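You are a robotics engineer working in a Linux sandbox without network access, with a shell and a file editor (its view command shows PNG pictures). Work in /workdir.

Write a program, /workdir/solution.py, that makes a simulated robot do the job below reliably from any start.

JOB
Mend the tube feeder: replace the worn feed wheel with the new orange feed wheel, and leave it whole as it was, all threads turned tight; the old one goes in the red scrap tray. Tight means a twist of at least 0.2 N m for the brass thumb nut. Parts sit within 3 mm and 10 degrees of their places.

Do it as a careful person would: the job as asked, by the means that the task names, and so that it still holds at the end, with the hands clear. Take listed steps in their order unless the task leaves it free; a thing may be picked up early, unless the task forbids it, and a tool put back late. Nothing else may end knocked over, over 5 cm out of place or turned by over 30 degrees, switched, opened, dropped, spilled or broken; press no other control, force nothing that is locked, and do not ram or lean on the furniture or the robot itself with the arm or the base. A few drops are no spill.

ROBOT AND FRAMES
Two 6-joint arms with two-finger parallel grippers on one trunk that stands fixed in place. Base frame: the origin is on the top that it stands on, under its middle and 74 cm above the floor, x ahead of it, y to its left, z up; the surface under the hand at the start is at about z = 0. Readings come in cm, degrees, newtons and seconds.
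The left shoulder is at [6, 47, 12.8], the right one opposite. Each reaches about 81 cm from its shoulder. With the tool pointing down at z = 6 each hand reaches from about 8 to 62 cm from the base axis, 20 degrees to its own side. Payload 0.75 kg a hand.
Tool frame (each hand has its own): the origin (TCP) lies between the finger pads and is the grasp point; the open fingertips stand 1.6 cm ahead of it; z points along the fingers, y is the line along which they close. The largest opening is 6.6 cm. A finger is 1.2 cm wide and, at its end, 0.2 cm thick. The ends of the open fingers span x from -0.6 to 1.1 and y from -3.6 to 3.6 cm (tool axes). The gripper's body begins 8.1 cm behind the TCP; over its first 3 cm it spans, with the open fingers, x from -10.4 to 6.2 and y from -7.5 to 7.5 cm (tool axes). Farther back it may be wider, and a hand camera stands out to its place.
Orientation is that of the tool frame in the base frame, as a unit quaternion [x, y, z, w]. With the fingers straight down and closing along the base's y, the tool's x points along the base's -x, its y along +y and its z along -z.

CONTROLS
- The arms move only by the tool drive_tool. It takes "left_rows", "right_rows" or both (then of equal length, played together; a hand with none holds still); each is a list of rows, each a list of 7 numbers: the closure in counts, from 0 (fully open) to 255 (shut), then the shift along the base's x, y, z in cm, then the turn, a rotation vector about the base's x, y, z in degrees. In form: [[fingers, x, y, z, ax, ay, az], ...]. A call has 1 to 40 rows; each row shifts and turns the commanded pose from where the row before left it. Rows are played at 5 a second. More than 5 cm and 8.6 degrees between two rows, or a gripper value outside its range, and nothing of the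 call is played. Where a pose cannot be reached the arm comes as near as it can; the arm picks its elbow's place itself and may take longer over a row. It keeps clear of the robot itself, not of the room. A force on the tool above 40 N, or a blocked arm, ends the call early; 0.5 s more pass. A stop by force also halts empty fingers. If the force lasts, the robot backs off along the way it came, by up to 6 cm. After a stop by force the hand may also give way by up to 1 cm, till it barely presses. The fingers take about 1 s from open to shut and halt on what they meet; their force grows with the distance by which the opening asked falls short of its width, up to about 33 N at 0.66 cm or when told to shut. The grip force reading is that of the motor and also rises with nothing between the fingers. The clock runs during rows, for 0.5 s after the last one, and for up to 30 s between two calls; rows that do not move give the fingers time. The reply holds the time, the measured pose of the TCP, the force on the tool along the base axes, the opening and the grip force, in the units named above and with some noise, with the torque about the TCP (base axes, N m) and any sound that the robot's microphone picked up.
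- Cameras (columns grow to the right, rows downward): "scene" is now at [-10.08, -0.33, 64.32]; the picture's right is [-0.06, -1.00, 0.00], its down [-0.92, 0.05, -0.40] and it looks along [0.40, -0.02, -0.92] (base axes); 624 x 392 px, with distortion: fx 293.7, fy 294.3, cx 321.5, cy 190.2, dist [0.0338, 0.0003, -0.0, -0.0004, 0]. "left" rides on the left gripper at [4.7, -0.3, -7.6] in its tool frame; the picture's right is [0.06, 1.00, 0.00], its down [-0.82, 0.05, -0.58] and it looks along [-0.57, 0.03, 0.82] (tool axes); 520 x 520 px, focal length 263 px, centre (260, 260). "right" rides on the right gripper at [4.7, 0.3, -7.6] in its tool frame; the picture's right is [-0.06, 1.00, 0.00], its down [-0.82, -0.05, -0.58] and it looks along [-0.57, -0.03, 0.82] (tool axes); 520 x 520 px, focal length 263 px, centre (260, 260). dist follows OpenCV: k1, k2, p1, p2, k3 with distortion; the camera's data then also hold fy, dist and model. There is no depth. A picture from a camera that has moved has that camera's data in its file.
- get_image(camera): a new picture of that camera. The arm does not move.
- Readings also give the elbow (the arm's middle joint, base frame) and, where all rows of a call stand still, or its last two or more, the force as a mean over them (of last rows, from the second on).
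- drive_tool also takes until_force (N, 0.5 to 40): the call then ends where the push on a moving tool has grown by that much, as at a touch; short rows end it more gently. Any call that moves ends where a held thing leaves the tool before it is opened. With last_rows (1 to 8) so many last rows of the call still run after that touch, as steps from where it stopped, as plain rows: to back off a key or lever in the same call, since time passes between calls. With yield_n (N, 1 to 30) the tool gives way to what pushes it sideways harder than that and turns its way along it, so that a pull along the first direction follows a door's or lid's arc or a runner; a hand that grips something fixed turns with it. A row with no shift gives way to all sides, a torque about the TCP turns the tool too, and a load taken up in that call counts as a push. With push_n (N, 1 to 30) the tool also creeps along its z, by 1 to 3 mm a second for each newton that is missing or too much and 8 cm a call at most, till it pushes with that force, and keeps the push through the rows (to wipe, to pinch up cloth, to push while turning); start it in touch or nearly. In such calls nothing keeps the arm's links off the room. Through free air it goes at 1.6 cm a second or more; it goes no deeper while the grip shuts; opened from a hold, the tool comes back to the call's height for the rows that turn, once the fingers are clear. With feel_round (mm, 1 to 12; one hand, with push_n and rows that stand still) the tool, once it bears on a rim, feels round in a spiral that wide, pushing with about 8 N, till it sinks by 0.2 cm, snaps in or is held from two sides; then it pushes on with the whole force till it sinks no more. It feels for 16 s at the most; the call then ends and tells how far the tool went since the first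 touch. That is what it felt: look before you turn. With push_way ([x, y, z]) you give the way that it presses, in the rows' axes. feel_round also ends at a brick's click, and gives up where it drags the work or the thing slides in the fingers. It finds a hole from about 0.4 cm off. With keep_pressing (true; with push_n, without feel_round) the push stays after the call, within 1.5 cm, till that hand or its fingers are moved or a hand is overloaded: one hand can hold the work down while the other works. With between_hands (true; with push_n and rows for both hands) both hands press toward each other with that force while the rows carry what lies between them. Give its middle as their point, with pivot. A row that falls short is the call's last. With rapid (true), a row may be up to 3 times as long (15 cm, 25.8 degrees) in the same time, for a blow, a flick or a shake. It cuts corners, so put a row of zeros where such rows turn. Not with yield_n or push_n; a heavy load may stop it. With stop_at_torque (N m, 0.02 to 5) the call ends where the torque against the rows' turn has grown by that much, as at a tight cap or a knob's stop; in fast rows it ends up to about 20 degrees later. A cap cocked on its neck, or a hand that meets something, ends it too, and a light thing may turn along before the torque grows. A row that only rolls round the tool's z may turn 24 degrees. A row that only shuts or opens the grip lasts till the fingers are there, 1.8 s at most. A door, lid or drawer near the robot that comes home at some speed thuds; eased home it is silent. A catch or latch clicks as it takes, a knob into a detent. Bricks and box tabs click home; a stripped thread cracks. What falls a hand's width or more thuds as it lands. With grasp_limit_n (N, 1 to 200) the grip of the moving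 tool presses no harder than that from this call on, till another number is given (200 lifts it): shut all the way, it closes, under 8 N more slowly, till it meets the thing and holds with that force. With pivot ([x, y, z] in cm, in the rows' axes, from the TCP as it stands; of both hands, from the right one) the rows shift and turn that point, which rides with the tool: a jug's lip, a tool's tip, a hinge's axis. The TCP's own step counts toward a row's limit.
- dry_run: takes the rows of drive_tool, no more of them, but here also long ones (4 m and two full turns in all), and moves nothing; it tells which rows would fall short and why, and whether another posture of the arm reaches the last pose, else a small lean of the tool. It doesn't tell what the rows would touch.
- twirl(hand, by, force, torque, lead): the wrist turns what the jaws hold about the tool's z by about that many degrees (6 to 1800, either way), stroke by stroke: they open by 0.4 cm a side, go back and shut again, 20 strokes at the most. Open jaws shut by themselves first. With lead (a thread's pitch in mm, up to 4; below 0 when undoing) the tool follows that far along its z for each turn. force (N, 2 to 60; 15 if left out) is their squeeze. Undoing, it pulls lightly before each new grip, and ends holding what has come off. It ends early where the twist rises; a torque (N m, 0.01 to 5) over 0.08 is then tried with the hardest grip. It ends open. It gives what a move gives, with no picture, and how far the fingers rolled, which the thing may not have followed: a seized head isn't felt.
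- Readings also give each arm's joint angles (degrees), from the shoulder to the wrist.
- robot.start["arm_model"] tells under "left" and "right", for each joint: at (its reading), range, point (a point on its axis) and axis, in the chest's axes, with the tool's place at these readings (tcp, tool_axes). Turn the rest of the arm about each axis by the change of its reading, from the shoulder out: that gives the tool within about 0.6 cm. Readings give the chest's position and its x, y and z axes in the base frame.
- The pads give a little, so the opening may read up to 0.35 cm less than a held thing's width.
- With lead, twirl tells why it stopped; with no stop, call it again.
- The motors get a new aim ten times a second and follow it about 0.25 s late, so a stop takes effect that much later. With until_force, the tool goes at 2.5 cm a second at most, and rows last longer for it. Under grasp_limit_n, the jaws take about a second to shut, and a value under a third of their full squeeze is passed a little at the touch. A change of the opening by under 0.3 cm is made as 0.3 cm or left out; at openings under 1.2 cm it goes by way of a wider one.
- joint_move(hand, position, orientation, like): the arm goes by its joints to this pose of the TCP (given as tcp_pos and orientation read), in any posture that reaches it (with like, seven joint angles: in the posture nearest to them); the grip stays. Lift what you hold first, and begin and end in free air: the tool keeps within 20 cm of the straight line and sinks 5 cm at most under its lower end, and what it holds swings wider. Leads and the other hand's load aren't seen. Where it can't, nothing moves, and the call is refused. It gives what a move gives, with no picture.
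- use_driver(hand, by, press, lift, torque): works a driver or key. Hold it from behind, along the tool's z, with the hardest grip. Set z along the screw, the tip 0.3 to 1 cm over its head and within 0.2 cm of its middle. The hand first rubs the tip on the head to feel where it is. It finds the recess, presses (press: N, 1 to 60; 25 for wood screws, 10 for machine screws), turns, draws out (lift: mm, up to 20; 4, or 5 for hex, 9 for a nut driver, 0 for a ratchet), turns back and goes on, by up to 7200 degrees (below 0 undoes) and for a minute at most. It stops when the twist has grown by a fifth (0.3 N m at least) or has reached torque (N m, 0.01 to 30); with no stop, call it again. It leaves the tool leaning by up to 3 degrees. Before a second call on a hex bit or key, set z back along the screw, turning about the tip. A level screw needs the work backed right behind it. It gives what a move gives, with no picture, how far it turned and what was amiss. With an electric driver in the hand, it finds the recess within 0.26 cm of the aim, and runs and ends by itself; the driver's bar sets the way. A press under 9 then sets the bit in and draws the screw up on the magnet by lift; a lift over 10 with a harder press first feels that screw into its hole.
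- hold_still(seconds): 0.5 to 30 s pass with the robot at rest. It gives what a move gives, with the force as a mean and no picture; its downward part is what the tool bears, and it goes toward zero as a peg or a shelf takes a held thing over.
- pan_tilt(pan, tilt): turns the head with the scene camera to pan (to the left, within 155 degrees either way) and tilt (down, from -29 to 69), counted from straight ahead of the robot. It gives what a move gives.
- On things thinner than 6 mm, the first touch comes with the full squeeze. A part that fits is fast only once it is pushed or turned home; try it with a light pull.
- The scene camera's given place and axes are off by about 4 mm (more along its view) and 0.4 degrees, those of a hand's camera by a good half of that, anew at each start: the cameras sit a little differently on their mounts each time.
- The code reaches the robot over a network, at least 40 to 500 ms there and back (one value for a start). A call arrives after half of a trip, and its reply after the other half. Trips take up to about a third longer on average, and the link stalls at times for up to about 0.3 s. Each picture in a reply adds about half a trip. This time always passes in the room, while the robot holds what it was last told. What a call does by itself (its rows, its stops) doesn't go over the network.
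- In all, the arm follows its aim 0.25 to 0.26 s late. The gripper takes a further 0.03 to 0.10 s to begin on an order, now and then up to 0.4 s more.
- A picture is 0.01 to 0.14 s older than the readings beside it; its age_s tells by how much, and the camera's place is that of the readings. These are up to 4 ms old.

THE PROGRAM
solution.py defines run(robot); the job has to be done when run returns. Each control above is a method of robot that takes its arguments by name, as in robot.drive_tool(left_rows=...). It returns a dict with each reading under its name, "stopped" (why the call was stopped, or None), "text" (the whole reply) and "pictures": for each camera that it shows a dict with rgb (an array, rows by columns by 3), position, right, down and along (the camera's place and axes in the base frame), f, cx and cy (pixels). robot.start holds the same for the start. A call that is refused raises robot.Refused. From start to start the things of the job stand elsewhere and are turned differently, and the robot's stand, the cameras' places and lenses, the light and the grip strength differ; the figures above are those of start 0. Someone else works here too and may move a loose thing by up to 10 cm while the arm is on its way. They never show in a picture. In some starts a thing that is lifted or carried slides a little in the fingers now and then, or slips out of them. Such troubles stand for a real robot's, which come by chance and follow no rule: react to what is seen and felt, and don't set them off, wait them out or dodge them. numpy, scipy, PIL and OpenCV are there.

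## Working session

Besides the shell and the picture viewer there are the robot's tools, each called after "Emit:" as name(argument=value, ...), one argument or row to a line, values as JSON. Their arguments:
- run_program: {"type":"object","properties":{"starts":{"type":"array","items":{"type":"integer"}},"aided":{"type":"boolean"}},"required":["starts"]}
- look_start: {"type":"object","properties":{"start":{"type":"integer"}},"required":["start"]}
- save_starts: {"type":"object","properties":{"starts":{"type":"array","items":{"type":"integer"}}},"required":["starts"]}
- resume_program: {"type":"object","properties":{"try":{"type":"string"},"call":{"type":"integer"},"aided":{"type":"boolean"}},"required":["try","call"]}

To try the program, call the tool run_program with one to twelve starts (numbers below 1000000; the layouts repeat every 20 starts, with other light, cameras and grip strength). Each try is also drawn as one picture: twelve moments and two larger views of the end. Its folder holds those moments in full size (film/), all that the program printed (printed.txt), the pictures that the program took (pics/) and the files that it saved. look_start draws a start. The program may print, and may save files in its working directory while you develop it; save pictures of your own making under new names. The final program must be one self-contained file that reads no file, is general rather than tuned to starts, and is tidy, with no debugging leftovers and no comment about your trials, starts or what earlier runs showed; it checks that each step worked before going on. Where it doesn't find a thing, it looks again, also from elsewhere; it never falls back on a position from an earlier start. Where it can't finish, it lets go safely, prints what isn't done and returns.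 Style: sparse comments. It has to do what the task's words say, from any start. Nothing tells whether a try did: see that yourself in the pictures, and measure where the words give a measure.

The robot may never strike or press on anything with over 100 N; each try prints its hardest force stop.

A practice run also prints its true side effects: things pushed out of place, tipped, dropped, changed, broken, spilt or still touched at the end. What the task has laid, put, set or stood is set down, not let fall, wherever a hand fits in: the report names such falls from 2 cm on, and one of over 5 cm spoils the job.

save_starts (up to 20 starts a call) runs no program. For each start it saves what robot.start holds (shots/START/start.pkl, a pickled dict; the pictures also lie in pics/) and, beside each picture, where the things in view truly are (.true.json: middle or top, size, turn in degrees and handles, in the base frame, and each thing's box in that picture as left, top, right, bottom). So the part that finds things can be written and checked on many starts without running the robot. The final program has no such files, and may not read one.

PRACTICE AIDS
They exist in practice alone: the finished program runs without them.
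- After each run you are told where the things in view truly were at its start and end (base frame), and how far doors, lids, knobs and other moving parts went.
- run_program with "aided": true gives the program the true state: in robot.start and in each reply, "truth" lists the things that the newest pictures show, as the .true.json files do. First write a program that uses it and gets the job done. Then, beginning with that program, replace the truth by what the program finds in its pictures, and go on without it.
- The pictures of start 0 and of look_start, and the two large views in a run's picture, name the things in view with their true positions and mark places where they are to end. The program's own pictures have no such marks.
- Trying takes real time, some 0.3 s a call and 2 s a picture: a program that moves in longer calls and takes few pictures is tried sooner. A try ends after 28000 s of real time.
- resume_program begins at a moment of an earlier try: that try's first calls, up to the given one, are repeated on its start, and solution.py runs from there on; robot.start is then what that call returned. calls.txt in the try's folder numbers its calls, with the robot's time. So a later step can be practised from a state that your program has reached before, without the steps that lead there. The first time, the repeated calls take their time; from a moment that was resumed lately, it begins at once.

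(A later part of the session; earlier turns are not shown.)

```bash
cd /workdir; ls runs/002_start9 runs/002_start9/pics; cat runs/002_start9/calls.txt | cut -c1-200 | head -10; head -c 6000 runs/002_start9/printed.txt | tail -c 4600; python3 -c "
import glob, numpy as np
from PIL import Image
fs=sorted(glob.glob('runs/002_start9/pics/*left.png'))[-8:]
ims=[np.array(Image.open(f).convert('RGB'))[::-1,::-1] for f in fs]
im=np.vstack([np.hstack(ims[r*4:r*4+4]) for r in range(2)])
Image.fromarray(im).save(f'view/hands.png')
"
```

```text
runs/002_start9:
calls.txt
film
film.png
log.pkl
pics
printed.txt
solution.py

runs/002_start9/pics:
000_left.json
000_left.png
000_right.json
000_right.png
000_scene.json
000_scene.png
004_left.json
004_left.png
006_left.json
006_left.png
009_left.json
009_left.png
011_left.json
011_left.png
022_left.json
022_left.png
025_left.json
025_left.png
029_left.json
029_left.png
031_left.json
031_left.png
1 3.2 s drive_tool
2 5.9 s drive_tool
3 6.4 s get_image
4 8.4 s drive_tool
5 8.8 s get_image
6 10.9 s drive_tool
7 11.4 s get_image
8 13.1 s drive_tool
9 13.5 s get_image
10 15.2 s drive_tool
eed wheel', 'centre': [22.0, 29.0, 1.0], 'size': [4.4, 4.4, 2.0], 'yaw': -60.0, 'tilt': 0, 'foot_top_z': [0.0, 2.0]}, {'name': 'orange feed wheel', 'centre': [23.0, 2.7, 6.6], 'size': [4.4, 4.4, 2.0], 'yaw': -90.0, 'tilt': 0, 'foot_top_z': [5.6, 7.6]}, {'name': 'bearing bridge', 'centre': [23.0, 5.0, 9.8], 'size': [19.0, 2.8, 1.0], 'yaw': -90.0, 'tilt': 0, 'foot_top_z': [9.3, 10.3]}, {'name': 'brass thumb nut', 'centre': [23.0, 13.0, 11.3], 'size': [2.8, 2.8, 2.0], 'yaw': -90.0, 'tilt': 0, 'foot_top_z': [10.3, 12.3]}, {'name': 'brass thumb nut', 'centre': [23.0, -3.0, 11.3], 'size': [2.8, 2.8, 2.0], 'yaw': -90.0, 'tilt': 0, 'foot_top_z': [10.3, 12.3]}, {'name':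 'worn feed wheel', 'centre': [23.0, 7.3, 6.6], 'size': [4.4, 4.4, 2.0], 'yaw': -90.0, 'tilt': 0, 'foot_top_z': [5.6, 7.6]}, {'name': 'scrap', 'top': [25.0, -22.0, 0.4], 'size': [12.4, 10.4], 'yaw': -90.0}, {'name': 'red scrap tray', 'centre': [25.0, -22.0, 1.5], 'size': [13.0, 11.0, 3.0], 'yaw': -90.0, 'tilt': 0, 'foot_top_z': [0.0, 3.0]}, {'name': 'leaflet', 'centre': [52.8, -5.6, 13.3], 'size': [42.0, 19.3, 26.5], 'yaw': -86.0, 'tilt': 0, 'foot_top_z': [0.0, 26.5]}]
['Refused', '_answer', '_n', 'start']
right cmd [ 25 -35  27] err [-0.02  0.04  0.74] [0.57 0.   0.11] None [1.7, 2.1, 1.7] [32.0, -24.7, 0.0, 104.8, 0.5, 99.7, 31.9] [] 3.2
left cmd [23.  5. 22.] err [-0.07  0.22 -0.22] [ 0.34 -0.11 -0.23] None [-0.1, 2.0, 0.0] [68.0, 18.8, 0.0, 66.5, -0.1, 95.0, 67.6] [] 5.9
time_s: 5.9
left_tcp_pos: [22.93, 5.22, 21.78]
left_orientation: [0.002, 1.0, 0.003, 0.001]
left_force: [-0.1, 2.0, 0.0]
left_mean force: [-1.46, 4.45, -1.87]
left_torque: [0.07, -0.04, -0.05]
left_gripper_width: 6.59
left_grip_force: 0.0
left_joint angles: [68.0, 18.8, 0.0, 66.5, -0.1, 95.0, 67.6]
left_elbow: [11.7, 32.78, 39.31]
right_tcp_pos: [24.96, -34.98, 27.72]
right_orientation: [-0.001, 1.0, 0.005, -0.001]
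right_force: [2.4, 3.0, 2.2]
right_mean force: [2.19, 2.45, 2.0]
right_torque: [0.0, -0.04, -0.07]
right_gripper_width: 6.59
right_grip_force: 0.1
right_joint angles: [31.9, -24.8, 0.0, 104.9, 0.5, 99.7, 31.9]
right_elbow: [-0.11, -50.82, 42.5]
left joints allow a turn about the tool's z of: [240.0, -100.0]
chest position: [-0.0, 0.01, 12.8]
chest axes: [[1.0, 0.0, 0.0], [0.0, 1.0, 0.0], [0.0, 0.0, 1.0]]
head pan, tilt: [6.9, 59.2]
taken dict_keys(['stopped', 'text', 'taken', 'truth', 'pictures'])
left cmd [23.  5. 15.] err [-0.06  0.2   0.04] [ 0.   -0.34 -0.23] None [0.7, -2.0, 1.4] [68.0, 18.9, 0.0, 79.2, -0.2, 81.8, 67.8] [] 8.4
left cmd [23. 13. 15.] err [-0.23  0.02 -0.43] [0.57 0.11 0.23] None [2.5, -6.0, 0.8] [63.8, 6.0, 0.0, 98.4, -0.2, 76.2, 64.0] [] 10.9
left cmd [23.  13.  14.2] err [-0.26  0.1  -0.22] [0.46 0.   0.23] None [2.1, -3.8, 1.3] [63.8, 5.9, 0.0, 99.7, -0.2, 74.8, 64.0] [] 13.1
left cmd [23.  13.2 14.2] err [-0.25  0.04 -0.35] [0.57 0.   0.11] None [1.9, -3.3, 0.3] [63.7, 5.9, 0.0, 100.0, -0.2, 74.6, 63.9] [] 15.2
left cmd [23.  13.4 14.2] err [-0.27  0.05 -0.34] [0.57 0.   0.23] None [2.1, -6.0, 0.1] [63.6, 5.6, 0.0, 100.3, -0.2, 74.6, 63.8] [] 16.7
left cmd [23.  13.6 14.2] err [-0.2   0.02 -0.28] [0.46 0.   0.23] None [2.5, -6.1, 1.3] [63.4, 5.3, 0.0, 100.7, -0.2, 74.6, 63.6] [] 18.2
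left cmd [23.  13.4 14.2] err [-0.19  0.23 -0.28] [0.46 0.   0.23] None [0.3, -1.6, -1.0] [63.4, 5.3, 0.0, 100.7, -0.2, 74.5, 63.6] [] 19.8
left cmd [23.  13.2 14.2] err [-0.19  0.42 -0.27] [0.46 0.   0.23] None [-1.3, 2.8, -1.2] [63.4, 5.3, 0.0, 100.7, -0.2, 74.6, 63.6] [] 21.4
left cmd [23.  13.  14.2] err [-0.14  0.55 -0.1 ] [ 0.34 -0.11  0.23] None [-2.5, 3.8, -2.0] [63.4, 5.3, 0.0, 100.4, -0.2, 74.7, 63.6] [] 23.0
left cmd [23. 13. 20.] err [-0.03  0.34 -0.87] [1.26 0.46 0.34] None [0.2, 0.7, -3.6] [63.4, 4.6, 0.0, 91.4, -0.2, 85.4, 63.6] [] 24.7
left cmd [15. 11. 17.] err [-0.04  0.08  0.37] [-0.46 -0.27 -0.48] None [-0.7, -0.1, 2.0] [91.8, 1.6, 0.0, 103.9, -31.2, 76.9, 99.3] [] 27.0
left cmd [16.  9.  9.] err [0.15 0.19 0.35] [-0.33 -0.53 -0.1 ] None [0.9, -0.9, 2.3] [92.2, 11.8, 0.0, 109.0, -39.3, 66.3, 110.7] [] 29.6
left cmd [16. 11. 20.] err [-0.21  0.26 -0.68] [ 1.38 -0.34  0.23] None [-2.3, 1.8, -3.4] [75.0, 3.2, 0.0, 92.7, -0.6, 85.3, 75.2] [] 32.5
left cmd [23. 21. 18.] err [-0.09 -0.06 -0.04] [0.49 1.46 0.16] None [2.6, -5.0, 0.2] [56.5, -7.6, 0.0, 107.9, 0.9, 80.8, -33.6] [] 36.4
left cmd [23. 20. 11.] err [-0.18  0.09  0.25] [ 0.1   1.52 -0.56] None [2.1, -3.4, 1.0] [41.7, -15.5, 0.0, 137.1, 41.1, 42.7, -75.4] [] 39.3
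left cmd [23. 23. 22.] err [-0.2   0.46  0.  ] [0.08 1.54 0.32] None [-1.7, 2.7, -3.5] [53.7, -12.5, 0.0, 105.2, 1.1, 88.3, -36.1] [] 42.3
```

View /workdir/view/hands.png

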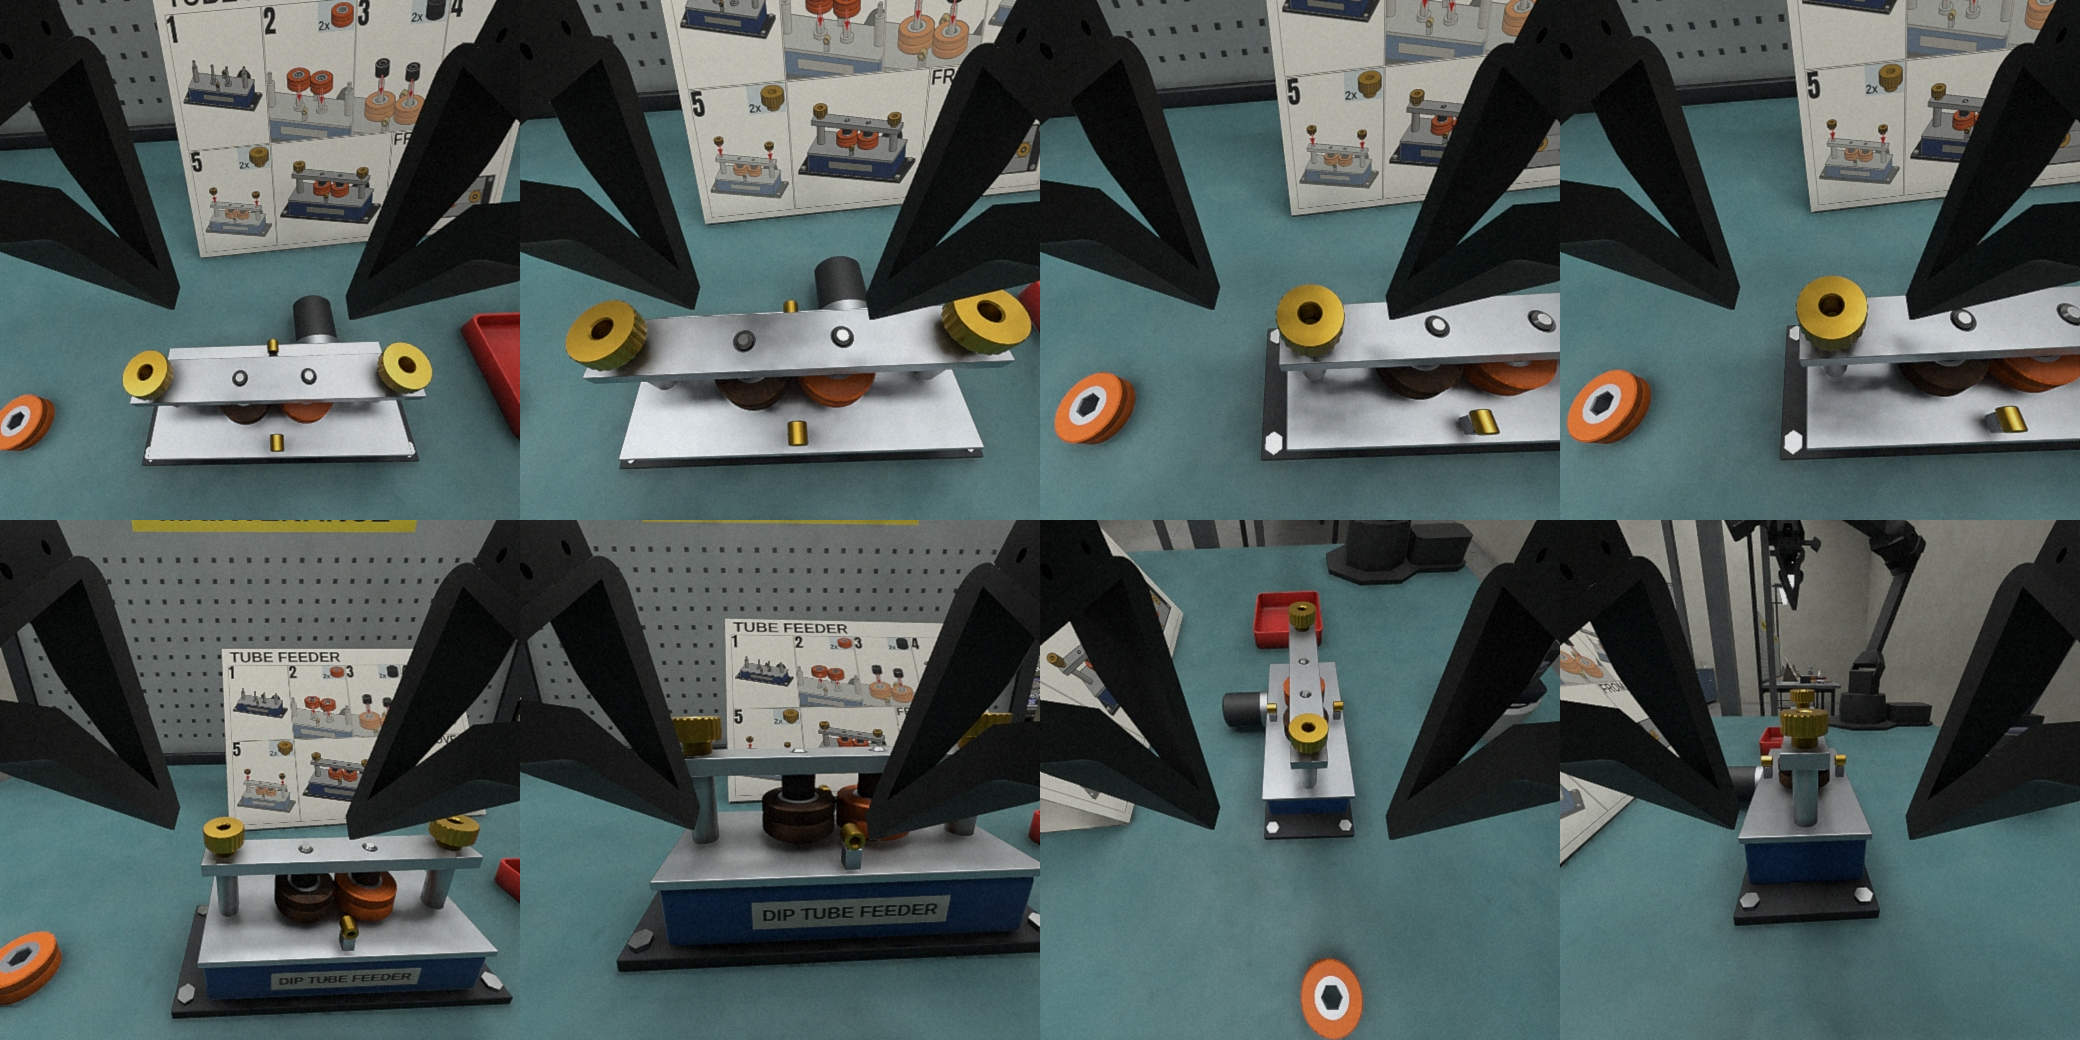

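View /workdir/runs/002_start9/film.png

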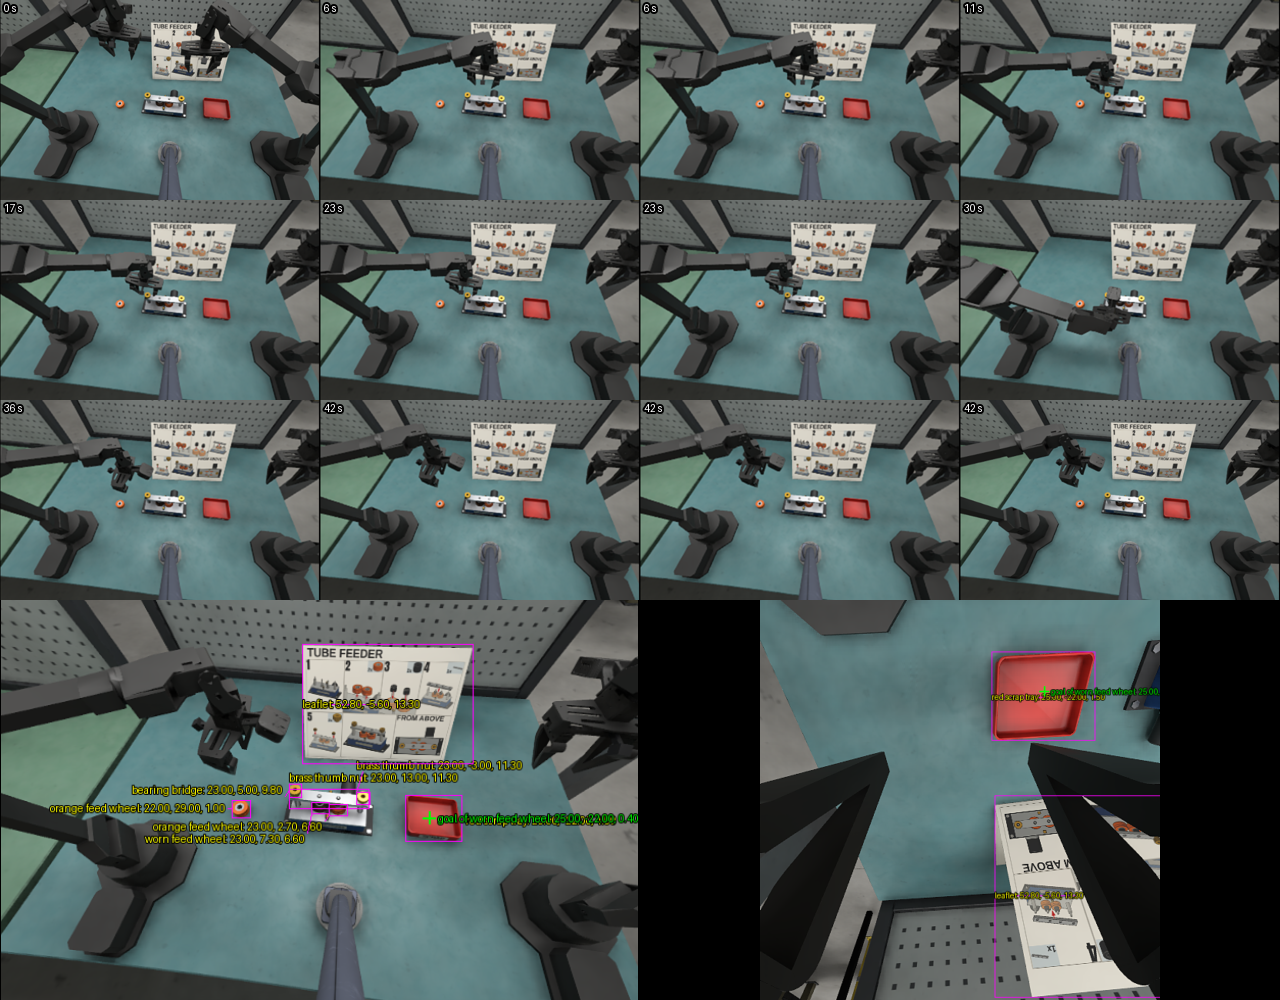

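```bash
cd /workdir; ls runs/002_start9/film; python3 -c "
from PIL import Image; import glob
for f in sorted(glob.glob('runs/002_start9/film/*'))[:20]:
    if f.endswith('png') or f.endswith('jpg'): print(f, Image.open(f).size)"; cat runs/002_start9/pics/004_left.json; which gcc g++ cc; python3 -c "import numba" ; python3 -c "import matplotlib; print(matplotlib.__version__)"; python3 -c "import mujoco"; free -g
```

```text
00_0s.png
01_6s.png
02_6s.png
03_11s.png
04_17s.png
05_23s.png
06_23s.png
07_30s.png
08_36s.png
09_42s.png
10_42s.png
11_42s.png
runs/002_start9/film/00_0s.png (640, 400)
runs/002_start9/film/01_6s.png (640, 400)
runs/002_start9/film/02_6s.png (640, 400)
runs/002_start9/film/03_11s.png (640, 400)
runs/002_start9/film/04_17s.png (640, 400)
runs/002_start9/film/05_23s.png (640, 400)
runs/002_start9/film/06_23s.png (640, 400)
runs/002_start9/film/07_30s.png (640, 400)
runs/002_start9/film/08_36s.png (640, 400)
runs/002_start9/film/09_42s.png (640, 400)
runs/002_start9/film/10_42s.png (640, 400)
runs/002_start9/film/11_42s.png (640, 400)
{"position": [18.24, 4.83, 29.38], "right": [-0.0546, 0.9985, 0.0047], "down": [0.8165, 0.0419, 0.5757], "along": [0.5747, 0.0353, -0.8177], "f": 263.3, "cx": 260.0, "cy": 260.0, "age_s": 0.025}               total        used        free      shared  buff/cache   available
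Mem:               3           0           3           0           0           3
Swap:              0           0           0which: no gcc in (/usr/local/sbin:/usr/local/bin:/usr/sbin:/usr/bin:/sbin:/bin)
which: no g++ in (/usr/local/sbin:/usr/local/bin:/usr/sbin:/usr/bin:/sbin:/bin)
which: no cc in (/usr/local/sbin:/usr/local/bin:/usr/sbin:/usr/bin:/sbin:/bin)
Traceback (most recent call last):
  File "<string>", line 1, in <module>
    import numba
ModuleNotFoundError: No module named 'numba'
Traceback (most recent call last):
  File "<string>", line 1, in <module>
    import matplotlib; print(matplotlib.__version__)
    ^^^^^^^^^^^^^^^^^
ModuleNotFoundError: No module named 'matplotlib'
```

```bash
cd /workdir; cat > dev/ba0.py <<'EOF'
import numpy as np, pickle
from scipy.spatial.transform import Rotation as Rot
from scipy.optimize import least_squares
log=pickle.load(open('runs/002_start9/log.pkl','rb'))
F=np.array([23,5,0.])
names=dict(dx=4,dy=9.5,dz=4.6,bx=5,by=11,bz=.6,hx=4,hy=10,hz=1,sz=10.3,gx=3.5,gz=7)
def pts(p):
    return dict(dNL=(-p['dx'],p['dy'],p['dz']),dNR=(-p['dx'],-p['dy'],p['dz']),dFL=(p['dx'],p['dy'],p['dz']),dFR=(p['dx'],-p['dy'],p['dz']),
     bNL=(-p['bx'],p['by'],p['bz']),bNR=(-p['bx'],-p['by'],p['bz']),bFL=(p['bx'],p['by'],p['bz']),
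     hNL=(-p['hx'],p['hy'],p['hz']),hNR=(-p['hx'],-p['hy'],p['hz']),hFL=(p['hx'],p['hy'],p['hz']),
     rNL=(-1.4,9.5,10.3),rNR=(-1.4,-9.5,10.3),rFL=(1.4,9.5,10.3),nL=(0,8,12.3),nR=(0,-8,12.3),sL=(0,2.3,p['sz']),sR=(0,-2.3,p['sz']),gN=(-p['gx'],0,p['gz']),gF=(p['gx'],0,p['gz']))
obs={0:dict(dNL=(149,459),dNR=(410,455),dFL=(170,348),dFR=(378,342),rNL=(131,403),rNR=(426,396),nL=(146,372),nR=(404,368),sL=(240,378),sR=(309,376),gN=(277,442),gF=(273,345),bNL=(142,464),bNR=(419,460)),
1:dict(dNL=(621,459),dNR=(983,447),rNL=(584,377),rNR=(1014,358),nL=(601,329),nR=(991,312),sL=(744,340),sR=(842,336),gN=(797,433),gF=(790,307)),
2:dict(dNL=(1288,451),rNL=(1279,366),nL=(1310,312),sL=(1437,326),sR=(1542,320),hNL=(1273,443),bNL=(1261,460),gN=(1484,421)),
4:dict(dNL=(199,965),dNR=(496,951),bNL=(173,1013),bNR=(512,996),hNL=(186,993),hNR=(492,983),rNL=(203,865),rNR=(481,856),nL=(223,825),nR=(455,822),sL=(306,848),sR=(370,846),gN=(348,927)),
6:dict(dFL=(1264,796),dNL=(1354,795),dFR=(1269,664),dNR=(1335,662),bFL=(1265,836),bNL=(1354,834),hFL=(1273,827),hNL=(1346,825),nL=(1308,729),nR=(1302,608),sL=(1305,693),sR=(1303,661),gF=(1272,708),gN=(1338,706),rNL=(1328,762),rFL=(1291,762)),
7:dict(dFL=(1739,836),dNL=(1871,833),bFL=(1734,917),bNL=(1879,911),hFL=(1751,901),hNL=(1864,894),rFL=(1786,754),rNL=(1822,754))}
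def res(x):
    p=dict(zip(names,x)); P=pts(p); r=[]
    for n,(i,o) in enumerate(obs.items()):
        c=log[i]['pictures']['left']; R=np.array([c['right'],c['down'],c['along']]).T
        d=x[len(names)+6*n:][:6]; R=Rot.from_rotvec(d[:3]).as_matrix()@R; t=c['position']-F+d[3:]
        for k,(u,v) in o.items():
            q=(np.array(P[k])-t)@R; r+=list(q[:2]/q[2]*c['f']+259.5-[519-u%520,519-v%520])
    return np.array(r)
s=least_squares(res,np.r_[list(names.values()),np.zeros(6*len(obs))],loss='soft_l1')
print(dict(zip(names,s.x.round(2))),np.std(s.fun))
D=s.x[len(names):].reshape(-1,6); print(np.c_[np.degrees(D[:,:3]),D[:,3:]].round(2))
EOF
python3 dev/ba0.py; python3 -c "
import numpy as np,cv2
a=cv2.imread('runs/002_start9/pics/025_left.png')[::-1,::-1][180:470,80:520]
b=cv2.imread('runs/002_start9/pics/031_left.png')[::-1,::-1][140:430,140:340]
im=np.hstack([a,b]); im=(255*(im/255.)**.65).astype(np.uint8)
cv2.imwrite('view/a.png',cv2.resize(im,None,fx=2.5,fy=2.5,interpolation=cv2.INTER_CUBIC))"
```

```text
{'dx': np.float64(4.27), 'dy': np.float64(9.71), 'dz': np.float64(4.86), 'bx': np.float64(4.57), 'by': np.float64(11.96), 'bz': np.float64(0.52), 'hx': np.float64(3.73), 'hy': np.float64(11.12), 'hz': np.float64(1.0), 'sz': np.float64(10.36), 'gx': np.float64(3.47), 'gz': np.float64(6.64)} 1.007480488384601
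[[ 2.93 -2.4  -3.82  0.18  0.16 -0.03]
 [ 3.11 -1.99 -4.73  0.21  0.19 -0.16]
 [ 3.56 -2.26 -5.27  0.2   0.26 -0.09]
 [ 3.04 -3.   -4.28  0.24  0.17  0.44]
 [ 4.42 -2.63 -5.09  0.87  0.07  1.16]
 [-5.05 -3.27 -5.88  0.56  2.59 -1.77]]
```

View /workdir/view/a.png

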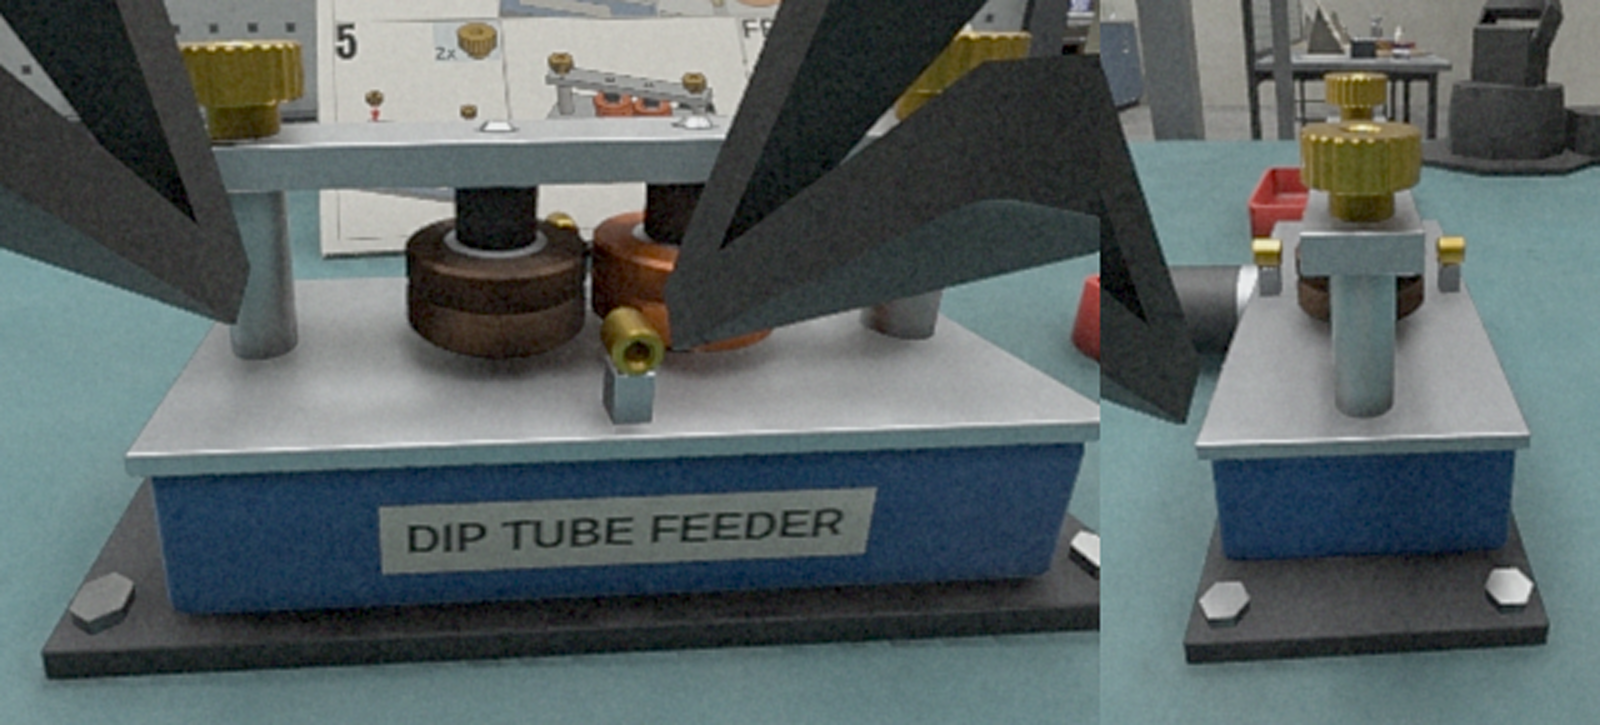

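```bash
cd /workdir; cat > solution.py <<'EOF'
import numpy as np, pickle
from scipy.spatial.transform import Rotation as Rot
DOWN = np.diag([-1., 1., -1.])
def rv(*v): return Rot.from_rotvec(np.radians(v)).as_matrix()
class Arm:
    def __init__(s, robot, side):
        s.r, s.side, s.g = robot, side, 0
        s.take(robot.start); s.cp, s.cR = s.p.copy(), s.R.copy()
    def take(s, o):
        s.o = o
        s.p = np.array(o[s.side+'_tcp_pos']); s.R = Rot.from_quat(o[s.side+'_orientation']).as_matrix()
    def go(s, p, R, step=3., still=3, **k):
        d = np.array(p)-s.cp; w = np.degrees(Rot.from_matrix(R@s.cR.T).as_rotvec())
        n = int(max(1, np.ceil(np.linalg.norm(d)/step), np.ceil(np.linalg.norm(w)/7)))
        rows = [[s.g, *(d/n), *(w/n)]]*n + [[s.g,0,0,0,0,0,0]]*still
        o = s.r.drive_tool(**{s.side+'_rows': rows}, **k)
        s.take(o); s.cp, s.cR = np.array(p, float), R
        print(s.side, 'cmd', np.round(p,2), 'err', np.round(s.p-s.cp,2), np.round(np.degrees(Rot.from_matrix(s.R@R.T).as_rotvec()),2), o['stopped'], o[s.side+'_gripper_width'])
        return o
def run(robot):
    L, R = Arm(robot,'left'), Arm(robot,'right')
    T = {t['name']: t for t in robot.start['truth']}
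    F = np.array(T['bearing bridge']['centre'])*[1,1,0]
    log=[]
    def snap(a):
        o = robot.get_image(camera=a.side); log.append(dict(side=a.side,pic=o['pictures'][a.side],o=a.o,cp=a.cp,cR=a.cR,F=F))
    R.go([22,-38,27], DOWN)
    for a,sg in ((L,1),(R,-1)):
        for (x,y,z,yaw,tx,ty) in [(0,0,22,0,0,0),(0,0,16,0,0,0),(0,8,16,0,0,0),(0,8,16,30,0,0),(0,8,16,0,0,0),(0,8,16,-40,0,0),(0,8,16,-90,0,0),(0,2,16,-90,0,0),(0,2,20,-90,0,0),(0,2,16,-90,0,0),(0,14,16,-90,-20,0),
                   (0,8,18,-135,0,0),(3,4,18,-180,0,0),(0,4,18,-90,0,0),(-5,3,16,0,0,-25),(3,3,18,0,0,0)]:
            a.go(F+[x,sg*y,z], rv(sg*tx,ty,0)@rv(0,0,sg*yaw)@DOWN); snap(a)
        a.go([22,38*sg,27], DOWN)
        a.go([22,30*sg,8], DOWN)
        for g in (0,60,100,140,180,220,255):
            a.g=g; a.go(a.cp,a.cR,still=4); snap(a)
        a.g=0; a.go([22,38*sg,27], DOWN)
    pickle.dump(log, open('log.pkl','wb'))
EOF
```

```text
(no output)
```

Emit:
run_program(
  starts=[9,16,3],
  aided=true,
)

```text
start 9: the program ran to its end; ended at 170 s after 99 calls; force stops 0; side effects: none; picture: runs/003_start9/film.png
truly, at the start (base frame, cm): orange feed wheel middle [22.0, 29.0, 1.0], turned -60.0 degrees; orange feed wheel middle [23.0, 2.7, 6.6], turned -90.0 degrees; bearing bridge middle [23.0, 5.0, 9.8], turned -90.0 degrees; brass thumb nut middle [23.0, 13.0, 11.3], turned -90.0 degrees; brass thumb nut middle [23.0, -3.0, 11.3], turned -90.0 degrees; worn feed wheel middle [23.0, 7.3, 6.6], turned -90.0 degrees; scrap top [25.0, -22.0, 0.4], turned -90.0 degrees; red scrap tray middle [25.0, -22.0, 1.5], turned -90.0 degrees; leaflet middle [52.8, -5.6, 13.3], turned -86.0 degrees
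truly, at the end (base frame, cm): orange feed wheel middle [22.0, 29.0, 1.0], turned -60.0 degrees; orange feed wheel middle [23.0, 2.7, 6.6], turned -90.0 degrees; bearing bridge middle [23.0, 5.0, 9.8], turned -90.0 degrees; brass thumb nut middle [23.0, 13.0, 11.3], turned -90.0 degrees; brass thumb nut middle [23.0, -3.0, 11.3], turned -90.0 degrees; worn feed wheel middle [23.0, 7.3, 6.6], turned -90.0 degrees; scrap top [25.0, -22.0, 0.4], turned -90.0 degrees; red scrap tray middle [25.0, -22.0, 1.5], turned -90.0 degrees
0
left cmd [22. 30.  8.] err [-0.15  0.26  0.51] [-0.57 -0.34  0.11] None 4.01
left cmd [22. 30.  8.] err [-0.12  0.25  0.47] [-0.57 -0.34  0.11] None 3.0
left cmd [22. 30.  8.] err [-0.11  0.25  0.44] [-0.69 -0.34  0.11] None 1.9
left cmd [22. 30.  8.] err [-0.09  0.33  0.41] [-0.46 -0.57  0.23] None 1.01
left cmd [22. 30.  8.] err [-0.25  0.38  0.39] [-0.23 -0.11  0.34] None 0.0
left cmd [22 38 27] err [-0.11  0.25 -0.13] [ 0.    0.46 -0.11] None 6.59
right cmd [23.  5. 22.] err [ 0.17 -1.86  0.03] [-0.23  0.11  0.11] None 6.59
right cmd [23.  5. 16.] err [ 0.15 -1.81 -0.82] [-0.92  0.34  0.11] None 6.59
right cmd [23. -3. 16.] err [-0.32 -1.72 -0.37] [-0.57  0.23  0.  ] None 6.59
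right cmd [23. -3. 16.] err [-0.14 -1.87 -0.31] [-1.   -0.21  0.34] None 6.59
right cmd [23. -3. 16.] err [-0.36 -1.78 -0.29] [-0.57  0.23 -0.23] None 6.59
right cmd [23. -3. 16.] err [-0.42 -1.83 -0.28] [-0.46  0.93 -0.01] None 6.59
right cmd [23. -3. 16.] err [-0.49 -1.96  0.15] [-0.73  1.7   0.16] None 6.59
right cmd [23.  3. 16.] err [-0.01 -2.15  0.14] [-0.73  1.7   0.32] None 6.59
right cmd [23.  3. 20.] err [ 0.04 -2.01  0.1 ] [-0.73  1.7   0.  ] None 6.59
right cmd [23.  3. 16.] err [ 0.09 -1.78 -0.8 ] [-1.38  2.03  0.  ] None 6.59
right cmd [23. -9. 16.] err [-0.21 -1.8   0.06] [-0.86  1.78  0.64] None 6.59
right cmd [23. -3. 18.] err [-0.03 -2.15  0.24] [-1.36  1.8  -0.43] None 6.59
right cmd [26.  1. 18.] err [-0.41 -1.89  0.18] [-2.29  1.26  0.11] None 6.59
right cmd [23.  1. 18.] err [ 0.24 -1.82 -0.64] [-1.22  1.86  0.32] None 6.59
right cmd [18.  2. 16.] err [-0.04 -2.17  0.17] [-0.24 -0.18  0.53] None 6.59
right cmd [26.  2. 18.] err [-0.2  -2.08  0.14] [ 0.23 -0.34  0.11] None 6.59
right cmd [ 22 -38  27] err [-0.14 -1.77  0.9 ] [ 0.8  -0.23  0.23] None 6.59
right cmd [ 22 -30   8] err [-0.27 -1.99  1.06] [ 1.03 -0.46  0.11] None 6.59
right cmd [ 22. -30.   8.] err [-0.29 -2.    1.03] [ 1.03 -0.46  0.23] None 6.59
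right cmd [ 22. -30.   8.] err [-0.32 -2.02  0.87] [ 0.8  -0.23  0.23] None 5.0
right cmd [ 22. -30.   8.] err [-0.33 -2.01  0.85] [ 0.8  -0.23  0.23] None 4.01
right cmd [ 22. -30.   8.] err [-0.35 -2.02  0.83] [ 0.8  -0.23  0.23] None 3.0
right cmd [ 22. -30.   8.] err [-0.36 -2.03  0.82] [ 0.8  -0.11  0.23] None 1.9
right cmd [ 22. -30.   8.] err [-0.37 -2.03  0.82] [ 0.8  -0.11  0.23] None 1.01
right cmd [ 22. -30.   8.] err [-0.37 -2.03  0.82] [ 0.8  -0.11  0.23] None 0.0
right cmd [ 22 -38  27] err [-0.39 -1.82  0.47] [0.69 0.46 0.11] None 6.59

start 16: the program ran to its end; ended at 140 s after 99 calls; force stops 0; side effects: none; picture: runs/003_start16/film.png
truly, at the start (base frame, cm): orange feed wheel middle [35.8, 23.8, 1.0], turned -43.0 degrees; orange feed wheel middle [23.0, -2.3, 6.6], turned -90.0 degrees; bearing bridge middle [23.0, 0.0, 9.8], turned -90.0 degrees; brass thumb nut middle [23.0, 8.0, 11.3], turned -90.0 degrees; brass thumb nut middle [23.0, -8.0, 11.3], turned -90.0 degrees; worn feed wheel middle [23.0, 2.3, 6.6], turned -90.0 degrees; scrap top [25.0, -27.0, 0.4], turned -90.0 degrees; leaflet middle [46.3, -10.7, 13.3], turned -83.0 degrees; red scrap tray middle [25.0, -27.0, 1.5], turned -90.0 degrees
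truly, at the end (base frame, cm): orange feed wheel middle [35.8, 23.8, 1.0], turned -43.0 degrees; orange feed wheel middle [23.0, -2.3, 6.6], turned -90.0 degrees; bearing bridge middle [23.0, 0.0, 9.8], turned -90.0 degrees; brass thumb nut middle [23.0, 8.0, 11.3], turned -90.0 degrees; brass thumb nut middle [23.0, -8.0, 11.3], turned -90.0 degrees; worn feed wheel middle [23.0, 2.3, 6.6], turned -90.0 degrees; scrap top [25.0, -27.0, 0.4], turned -90.0 degrees; red scrap tray middle [25.0, -27.0, 1.5], turned -90.0 degrees; leaflet middle [46.3, -10.7, 13.3], turned -83.0 degrees
cmd [22. 30.  8.] err [-0.16  0.43  0.7 ] [-0.69 -0.46  0.23] None 3.99
left cmd [22. 30.  8.] err [-0.24  0.38  0.68] [-0.8  -0.34  0.34] None 3.01
left cmd [22. 30.  8.] err [-0.22  0.37  0.67] [-0.92 -0.46  0.34] None 1.89
left cmd [22. 30.  8.] err [-0.21  0.35  0.65] [-0.92 -0.46  0.34] None 1.01
left cmd [22. 30.  8.] err [-0.35  0.38  0.64] [-0.8  -0.11  0.23] None 0.0
left cmd [22 38 27] err [-0.16  0.1   0.31] [-0.69  0.34 -0.11] None 6.58
right cmd [23.  0. 22.] err [ 0.18 -0.28 -0.16] [-0.46 -0.23 -0.11] None 6.61
right cmd [23.  0. 16.] err [ 0.24 -0.05 -0.98] [-1.15  0.   -0.11] None 6.61
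right cmd [23. -8. 16.] err [-0.17  0.03 -0.39] [-0.69 -0.11 -0.11] None 6.61
right cmd [23. -8. 16.] err [-0.01 -0.04 -0.4 ] [-0.84 -0.49  0.34] None 6.61
right cmd [23. -8. 16.] err [-0.2  -0.02 -0.39] [-0.69  0.    0.  ] None 6.61
right cmd [23. -8. 16.] err [-0.27  0.01 -0.41] [-0.24  0.65 -0.12] None 6.61
right cmd [23. -8. 16.] err [-0.33 -0.26 -0.34] [-0.73  1.7   0.16] None 6.61
right cmd [23. -2. 16.] err [ 0.07 -0.55 -0.23] [-0.4   1.54  0.08] None 6.61
right cmd [23. -2. 20.] err [ 0.16 -0.4  -0.15] [-0.41  1.54  0.  ] None 6.61
right cmd [23. -2. 16.] err [ 0.2  -0.16  0.06] [ 0.    1.3  -0.16] None 6.61
right cmd [ 23. -14.  16.] err [-0.13  0.03 -0.02] [-0.7   1.65  0.46] None 6.61
right cmd [23. -8. 18.] err [-0.01 -0.52 -0.03] [-1.21  1.87 -0.54] None 6.61
right cmd [26. -4. 18.] err [-0.29 -0.13 -0.13] [-2.06  1.26  0.  ] None 6.61
right cmd [23. -4. 18.] err [ 0.38 -0.12 -0.68] [-0.89  1.7   0.  ] None 6.61
right cmd [18. -3. 16.] err [ 0.05 -0.54 -0.12] [-0.68 -0.41  0.44] None 6.61
right cmd [26. -3. 18.] err [-0.24 -0.35 -0.06] [-0.23 -0.34 -0.11] None 6.61
right cmd [ 22 -38  27] err [-0.16 -0.05  0.59] [ 0.46 -0.34 -0.11] None 6.61
right cmd [ 22 -30   8] err [-0.07 -0.29  0.67] [ 0.69 -0.57 -0.34] None 6.61
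right cmd [ 22. -30.   8.] err [-0.09 -0.3   0.64] [ 0.69 -0.46 -0.34] None 6.61
right cmd [ 22. -30.   8.] err [-0.16 -0.22  0.61] [ 0.69 -0.46 -0.23] None 5.0
right cmd [ 22. -30.   8.] err [-0.18 -0.27  0.59] [ 0.46 -0.57 -0.46] None 3.99
right cmd [ 22. -30.   8.] err [-0.17 -0.26  0.56] [ 0.46 -0.57 -0.11] None 3.01
right cmd [ 22. -30.   8.] err [-0.22 -0.27  0.54] [ 0.46 -0.46  0.  ] None 1.89
right cmd [ 22. -30.   8.] err [-0.22 -0.27  0.51] [ 0.46 -0.46  0.  ] None 1.01
right cmd [ 22. -30.   8.] err [-0.24 -0.29  0.5 ] [ 0.46 -0.34  0.  ] None 0.0
right cmd [ 22 -38  27] err [-0.27 -0.14  0.04] [0.23 0.46 0.  ] None 6.58

start 3: the program ran to its end; ended at 131 s after 99 calls; force stops 0; side effects: none; picture: runs/003_start3/film.png
truly, at the start (base frame, cm): orange feed wheel middle [36.3, 23.2, 1.0], turned 163.0 degrees; orange feed wheel middle [23.0, 2.7, 6.6], turned -90.0 degrees; bearing bridge middle [23.0, 5.0, 9.8], turned -90.0 degrees; brass thumb nut middle [23.0, 13.0, 11.3], turned -90.0 degrees; brass thumb nut middle [23.0, -3.0, 11.3], turned -90.0 degrees; worn feed wheel middle [23.0, 7.3, 6.6], turned -90.0 degrees; scrap top [25.0, -22.0, 0.4], turned -90.0 degrees; red scrap tray middle [25.0, -22.0, 1.5], turned -90.0 degrees; leaflet middle [55.1, -5.3, 13.3], turned -69.0 degrees
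truly, at the end (base frame, cm): orange feed wheel middle [36.3, 23.2, 1.0], turned 163.0 degrees; orange feed wheel middle [23.0, 2.7, 6.6], turned -90.0 degrees; bearing bridge middle [23.0, 5.0, 9.8], turned -90.0 degrees; brass thumb nut middle [23.0, 13.0, 11.3], turned -90.0 degrees; brass thumb nut middle [23.0, -3.0, 11.3], turned -90.0 degrees; worn feed wheel middle [23.0, 7.3, 6.6], turned -90.0 degrees; scrap top [25.0, -22.0, 0.4], turned -90.0 degrees; red scrap tray middle [25.0, -22.0, 1.5], turned -90.0 degrees
3 -0.11] None 4.99
left cmd [22. 30.  8.] err [-0.08  0.4   0.51] [-0.57 -0.34 -0.11] None 4.0
left cmd [22. 30.  8.] err [-0.06  0.39  0.49] [-0.57 -0.34 -0.11] None 2.99
left cmd [22. 30.  8.] err [-0.08  0.39  0.48] [-0.57 -0.34 -0.11] None 1.91
left cmd [22. 30.  8.] err [-0.09  0.4   0.47] [-0.57 -0.34 -0.11] None 0.99
left cmd [22. 30.  8.] err [-0.09  0.43  0.46] [-0.57 -0.34 -0.11] None 0.0
left cmd [22 38 27] err [-0.15  0.1   0.39] [-0.23  0.57  0.11] None 6.55
right cmd [23.  5. 22.] err [ 0.29 -2.02  0.27] [-0.11  0.11  0.23] None 6.6
right cmd [23.  5. 16.] err [ 0.33 -1.84 -0.73] [-0.8   0.23  0.  ] None 6.6
right cmd [23. -3. 16.] err [ 0.   -1.71 -0.45] [-0.46  0.11  0.23] None 6.6
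right cmd [23. -3. 16.] err [ 0.19 -1.88 -0.41] [-0.95 -0.46  0.2 ] None 6.6
right cmd [23. -3. 16.] err [-0.01 -1.79 -0.34] [-0.34  0.   -0.11] None 6.6
right cmd [23. -3. 16.] err [-0.3  -1.85 -0.32] [-0.42  0.82  0.24] None 6.6
right cmd [23. -3. 16.] err [-0.35 -1.99  0.13] [-0.73  1.54  0.  ] None 6.6
right cmd [23.  3. 16.] err [ 0.06 -2.21  0.  ] [-0.73  1.54  0.  ] None 6.6
right cmd [23.  3. 20.] err [ 0.14 -2.07  0.02] [-0.73  1.54  0.  ] None 6.6
right cmd [23.  3. 16.] err [ 0.14 -1.9  -0.82] [-1.46  1.78 -0.16] None 6.6
right cmd [23. -9. 16.] err [-0.17 -1.69 -0.14] [-0.78  1.57  0.44] None 6.6
right cmd [23. -3. 18.] err [ 0.15 -2.05  0.26] [-1.72  1.83 -0.54] None 6.6
right cmd [26.  1. 18.] err [-0.3  -1.83  0.11] [-2.64  1.15  0.  ] None 6.6
right cmd [23.  1. 18.] err [ 0.31 -1.82 -0.61] [-1.13  1.78  0.  ] None 6.6
right cmd [18.  2. 16.] err [ 0.11 -2.18  0.22] [-0.51 -0.18  0.71] None 6.6
right cmd [26.  2. 18.] err [-0.09 -1.88  0.16] [ 0.11 -0.34 -0.11] None 6.6
right cmd [ 22 -38  27] err [-0.05 -1.78  1.  ] [ 1.15 -0.34  0.23] None 6.6
right cmd [ 22 -30   8] err [-0.05 -1.99  1.09] [ 1.26 -0.46 -0.11] None 6.6
right cmd [ 22. -30.   8.] err [-0.07 -2.    1.07] [ 1.26 -0.46 -0.11] None 6.6
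right cmd [ 22. -30.   8.] err [-0.14 -2.05  0.94] [ 0.92 -0.11 -0.23] None 4.99
right cmd [ 22. -30.   8.] err [-0.13 -2.04  0.92] [ 1.03 -0.23 -0.11] None 4.0
right cmd [ 22. -30.   8.] err [-0.15 -2.04  0.92] [ 1.03 -0.11 -0.11] None 2.99
right cmd [ 22. -30.   8.] err [-0.16 -2.05  0.91] [ 0.92 -0.11 -0.11] None 1.91
right cmd [ 22. -30.   8.] err [-0.17 -2.06  0.9 ] [ 0.92 -0.11 -0.11] None 0.99
right cmd [ 22. -30.   8.] err [-0.19 -2.06  0.89] [ 0.92 -0.11 -0.11] None 0.0
right cmd [ 22 -38  27] err [-0.14 -1.88  0.49] [0.69 0.69 0.  ] None 6.6
```

```bash
cd /workdir; python3 - <<'EOF'
import pickle, numpy as np, cv2
log=pickle.load(open('runs/003_start16/log.pkl','rb'))
ims=[l['pic']['rgb'][::-1,::-1] for l in log[16:23]]
ims2=[l['pic']['rgb'][::-1,::-1] for l in log[39:46]]
im=np.vstack([np.hstack([ims[0],ims[3],ims[6]]),np.hstack([ims2[0],ims2[4],ims2[6]])])
im=(255*(im/255.)**.6).astype(np.uint8)
cv2.imwrite('view/a.png',im[...,::-1])
EOF
grep -v "None [0-5]" runs/003_start16/printed.txt | head -18
```

```text
right cmd [ 22 -38  27] err [-0.1   0.13  0.46] [ 0.46 -0.34  0.  ] None 6.61
left cmd [23.  0. 22.] err [-0.06  0.29  0.09] [ 0.23 -0.23 -0.11] None 6.61
left cmd [23.  0. 16.] err [-0.05  0.14 -0.84] [ 0.92  0.   -0.23] None 6.61
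left cmd [23.  8. 16.] err [-0.21  0.09 -0.28] [ 0.46 -0.11  0.11] None 6.61
left cmd [23.  8. 16.] err [-0.12  0.27 -0.24] [ 1.03 -0.32 -0.45] None 6.61
left cmd [23.  8. 16.] err [-0.23  0.1  -0.32] [ 0.34 -0.11  0.23] None 6.61
left cmd [23.  8. 16.] err [-0.32  0.25 -0.3 ] [0.46 0.93 0.23] None 6.61
left cmd [23.  8. 16.] err [-0.42  0.31  0.13] [ 0.57  1.7  -0.16] None 6.61
left cmd [23.  2. 16.] err [0.04 0.5  0.02] [ 0.49  1.62 -0.16] None 6.61
left cmd [23.  2. 20.] err [0.07 0.47 0.05] [ 0.57  1.7  -0.  ] None 6.61
left cmd [23.  2. 16.] err [0.09 0.25 0.17] [0.32 1.46 0.16] None 6.61
left cmd [23. 14. 16.] err [-0.22  0.08  0.  ] [ 0.96  1.87 -0.58] None 6.61
left cmd [23.  8. 18.] err [0.   0.45 0.2 ] [1.41 1.7  0.54] None 6.61
left cmd [26.  4. 18.] err [-0.32  0.24  0.04] [2.29 1.15 0.23] None 6.61
left cmd [23.  4. 18.] err [ 0.18  0.17 -0.62] [ 1.22  1.86 -0.16] None 6.61
left cmd [18.  3. 16.] err [-0.01  0.59  0.09] [ 0.24 -0.07 -0.53] None 6.61
left cmd [26.  3. 18.] err [-0.25  0.38  0.1 ] [0.11 0.   0.23] None 6.61
left cmd [22 38 27] err [-0.07  0.04  0.73] [-0.69  0.   -0.11] None 6.61
```

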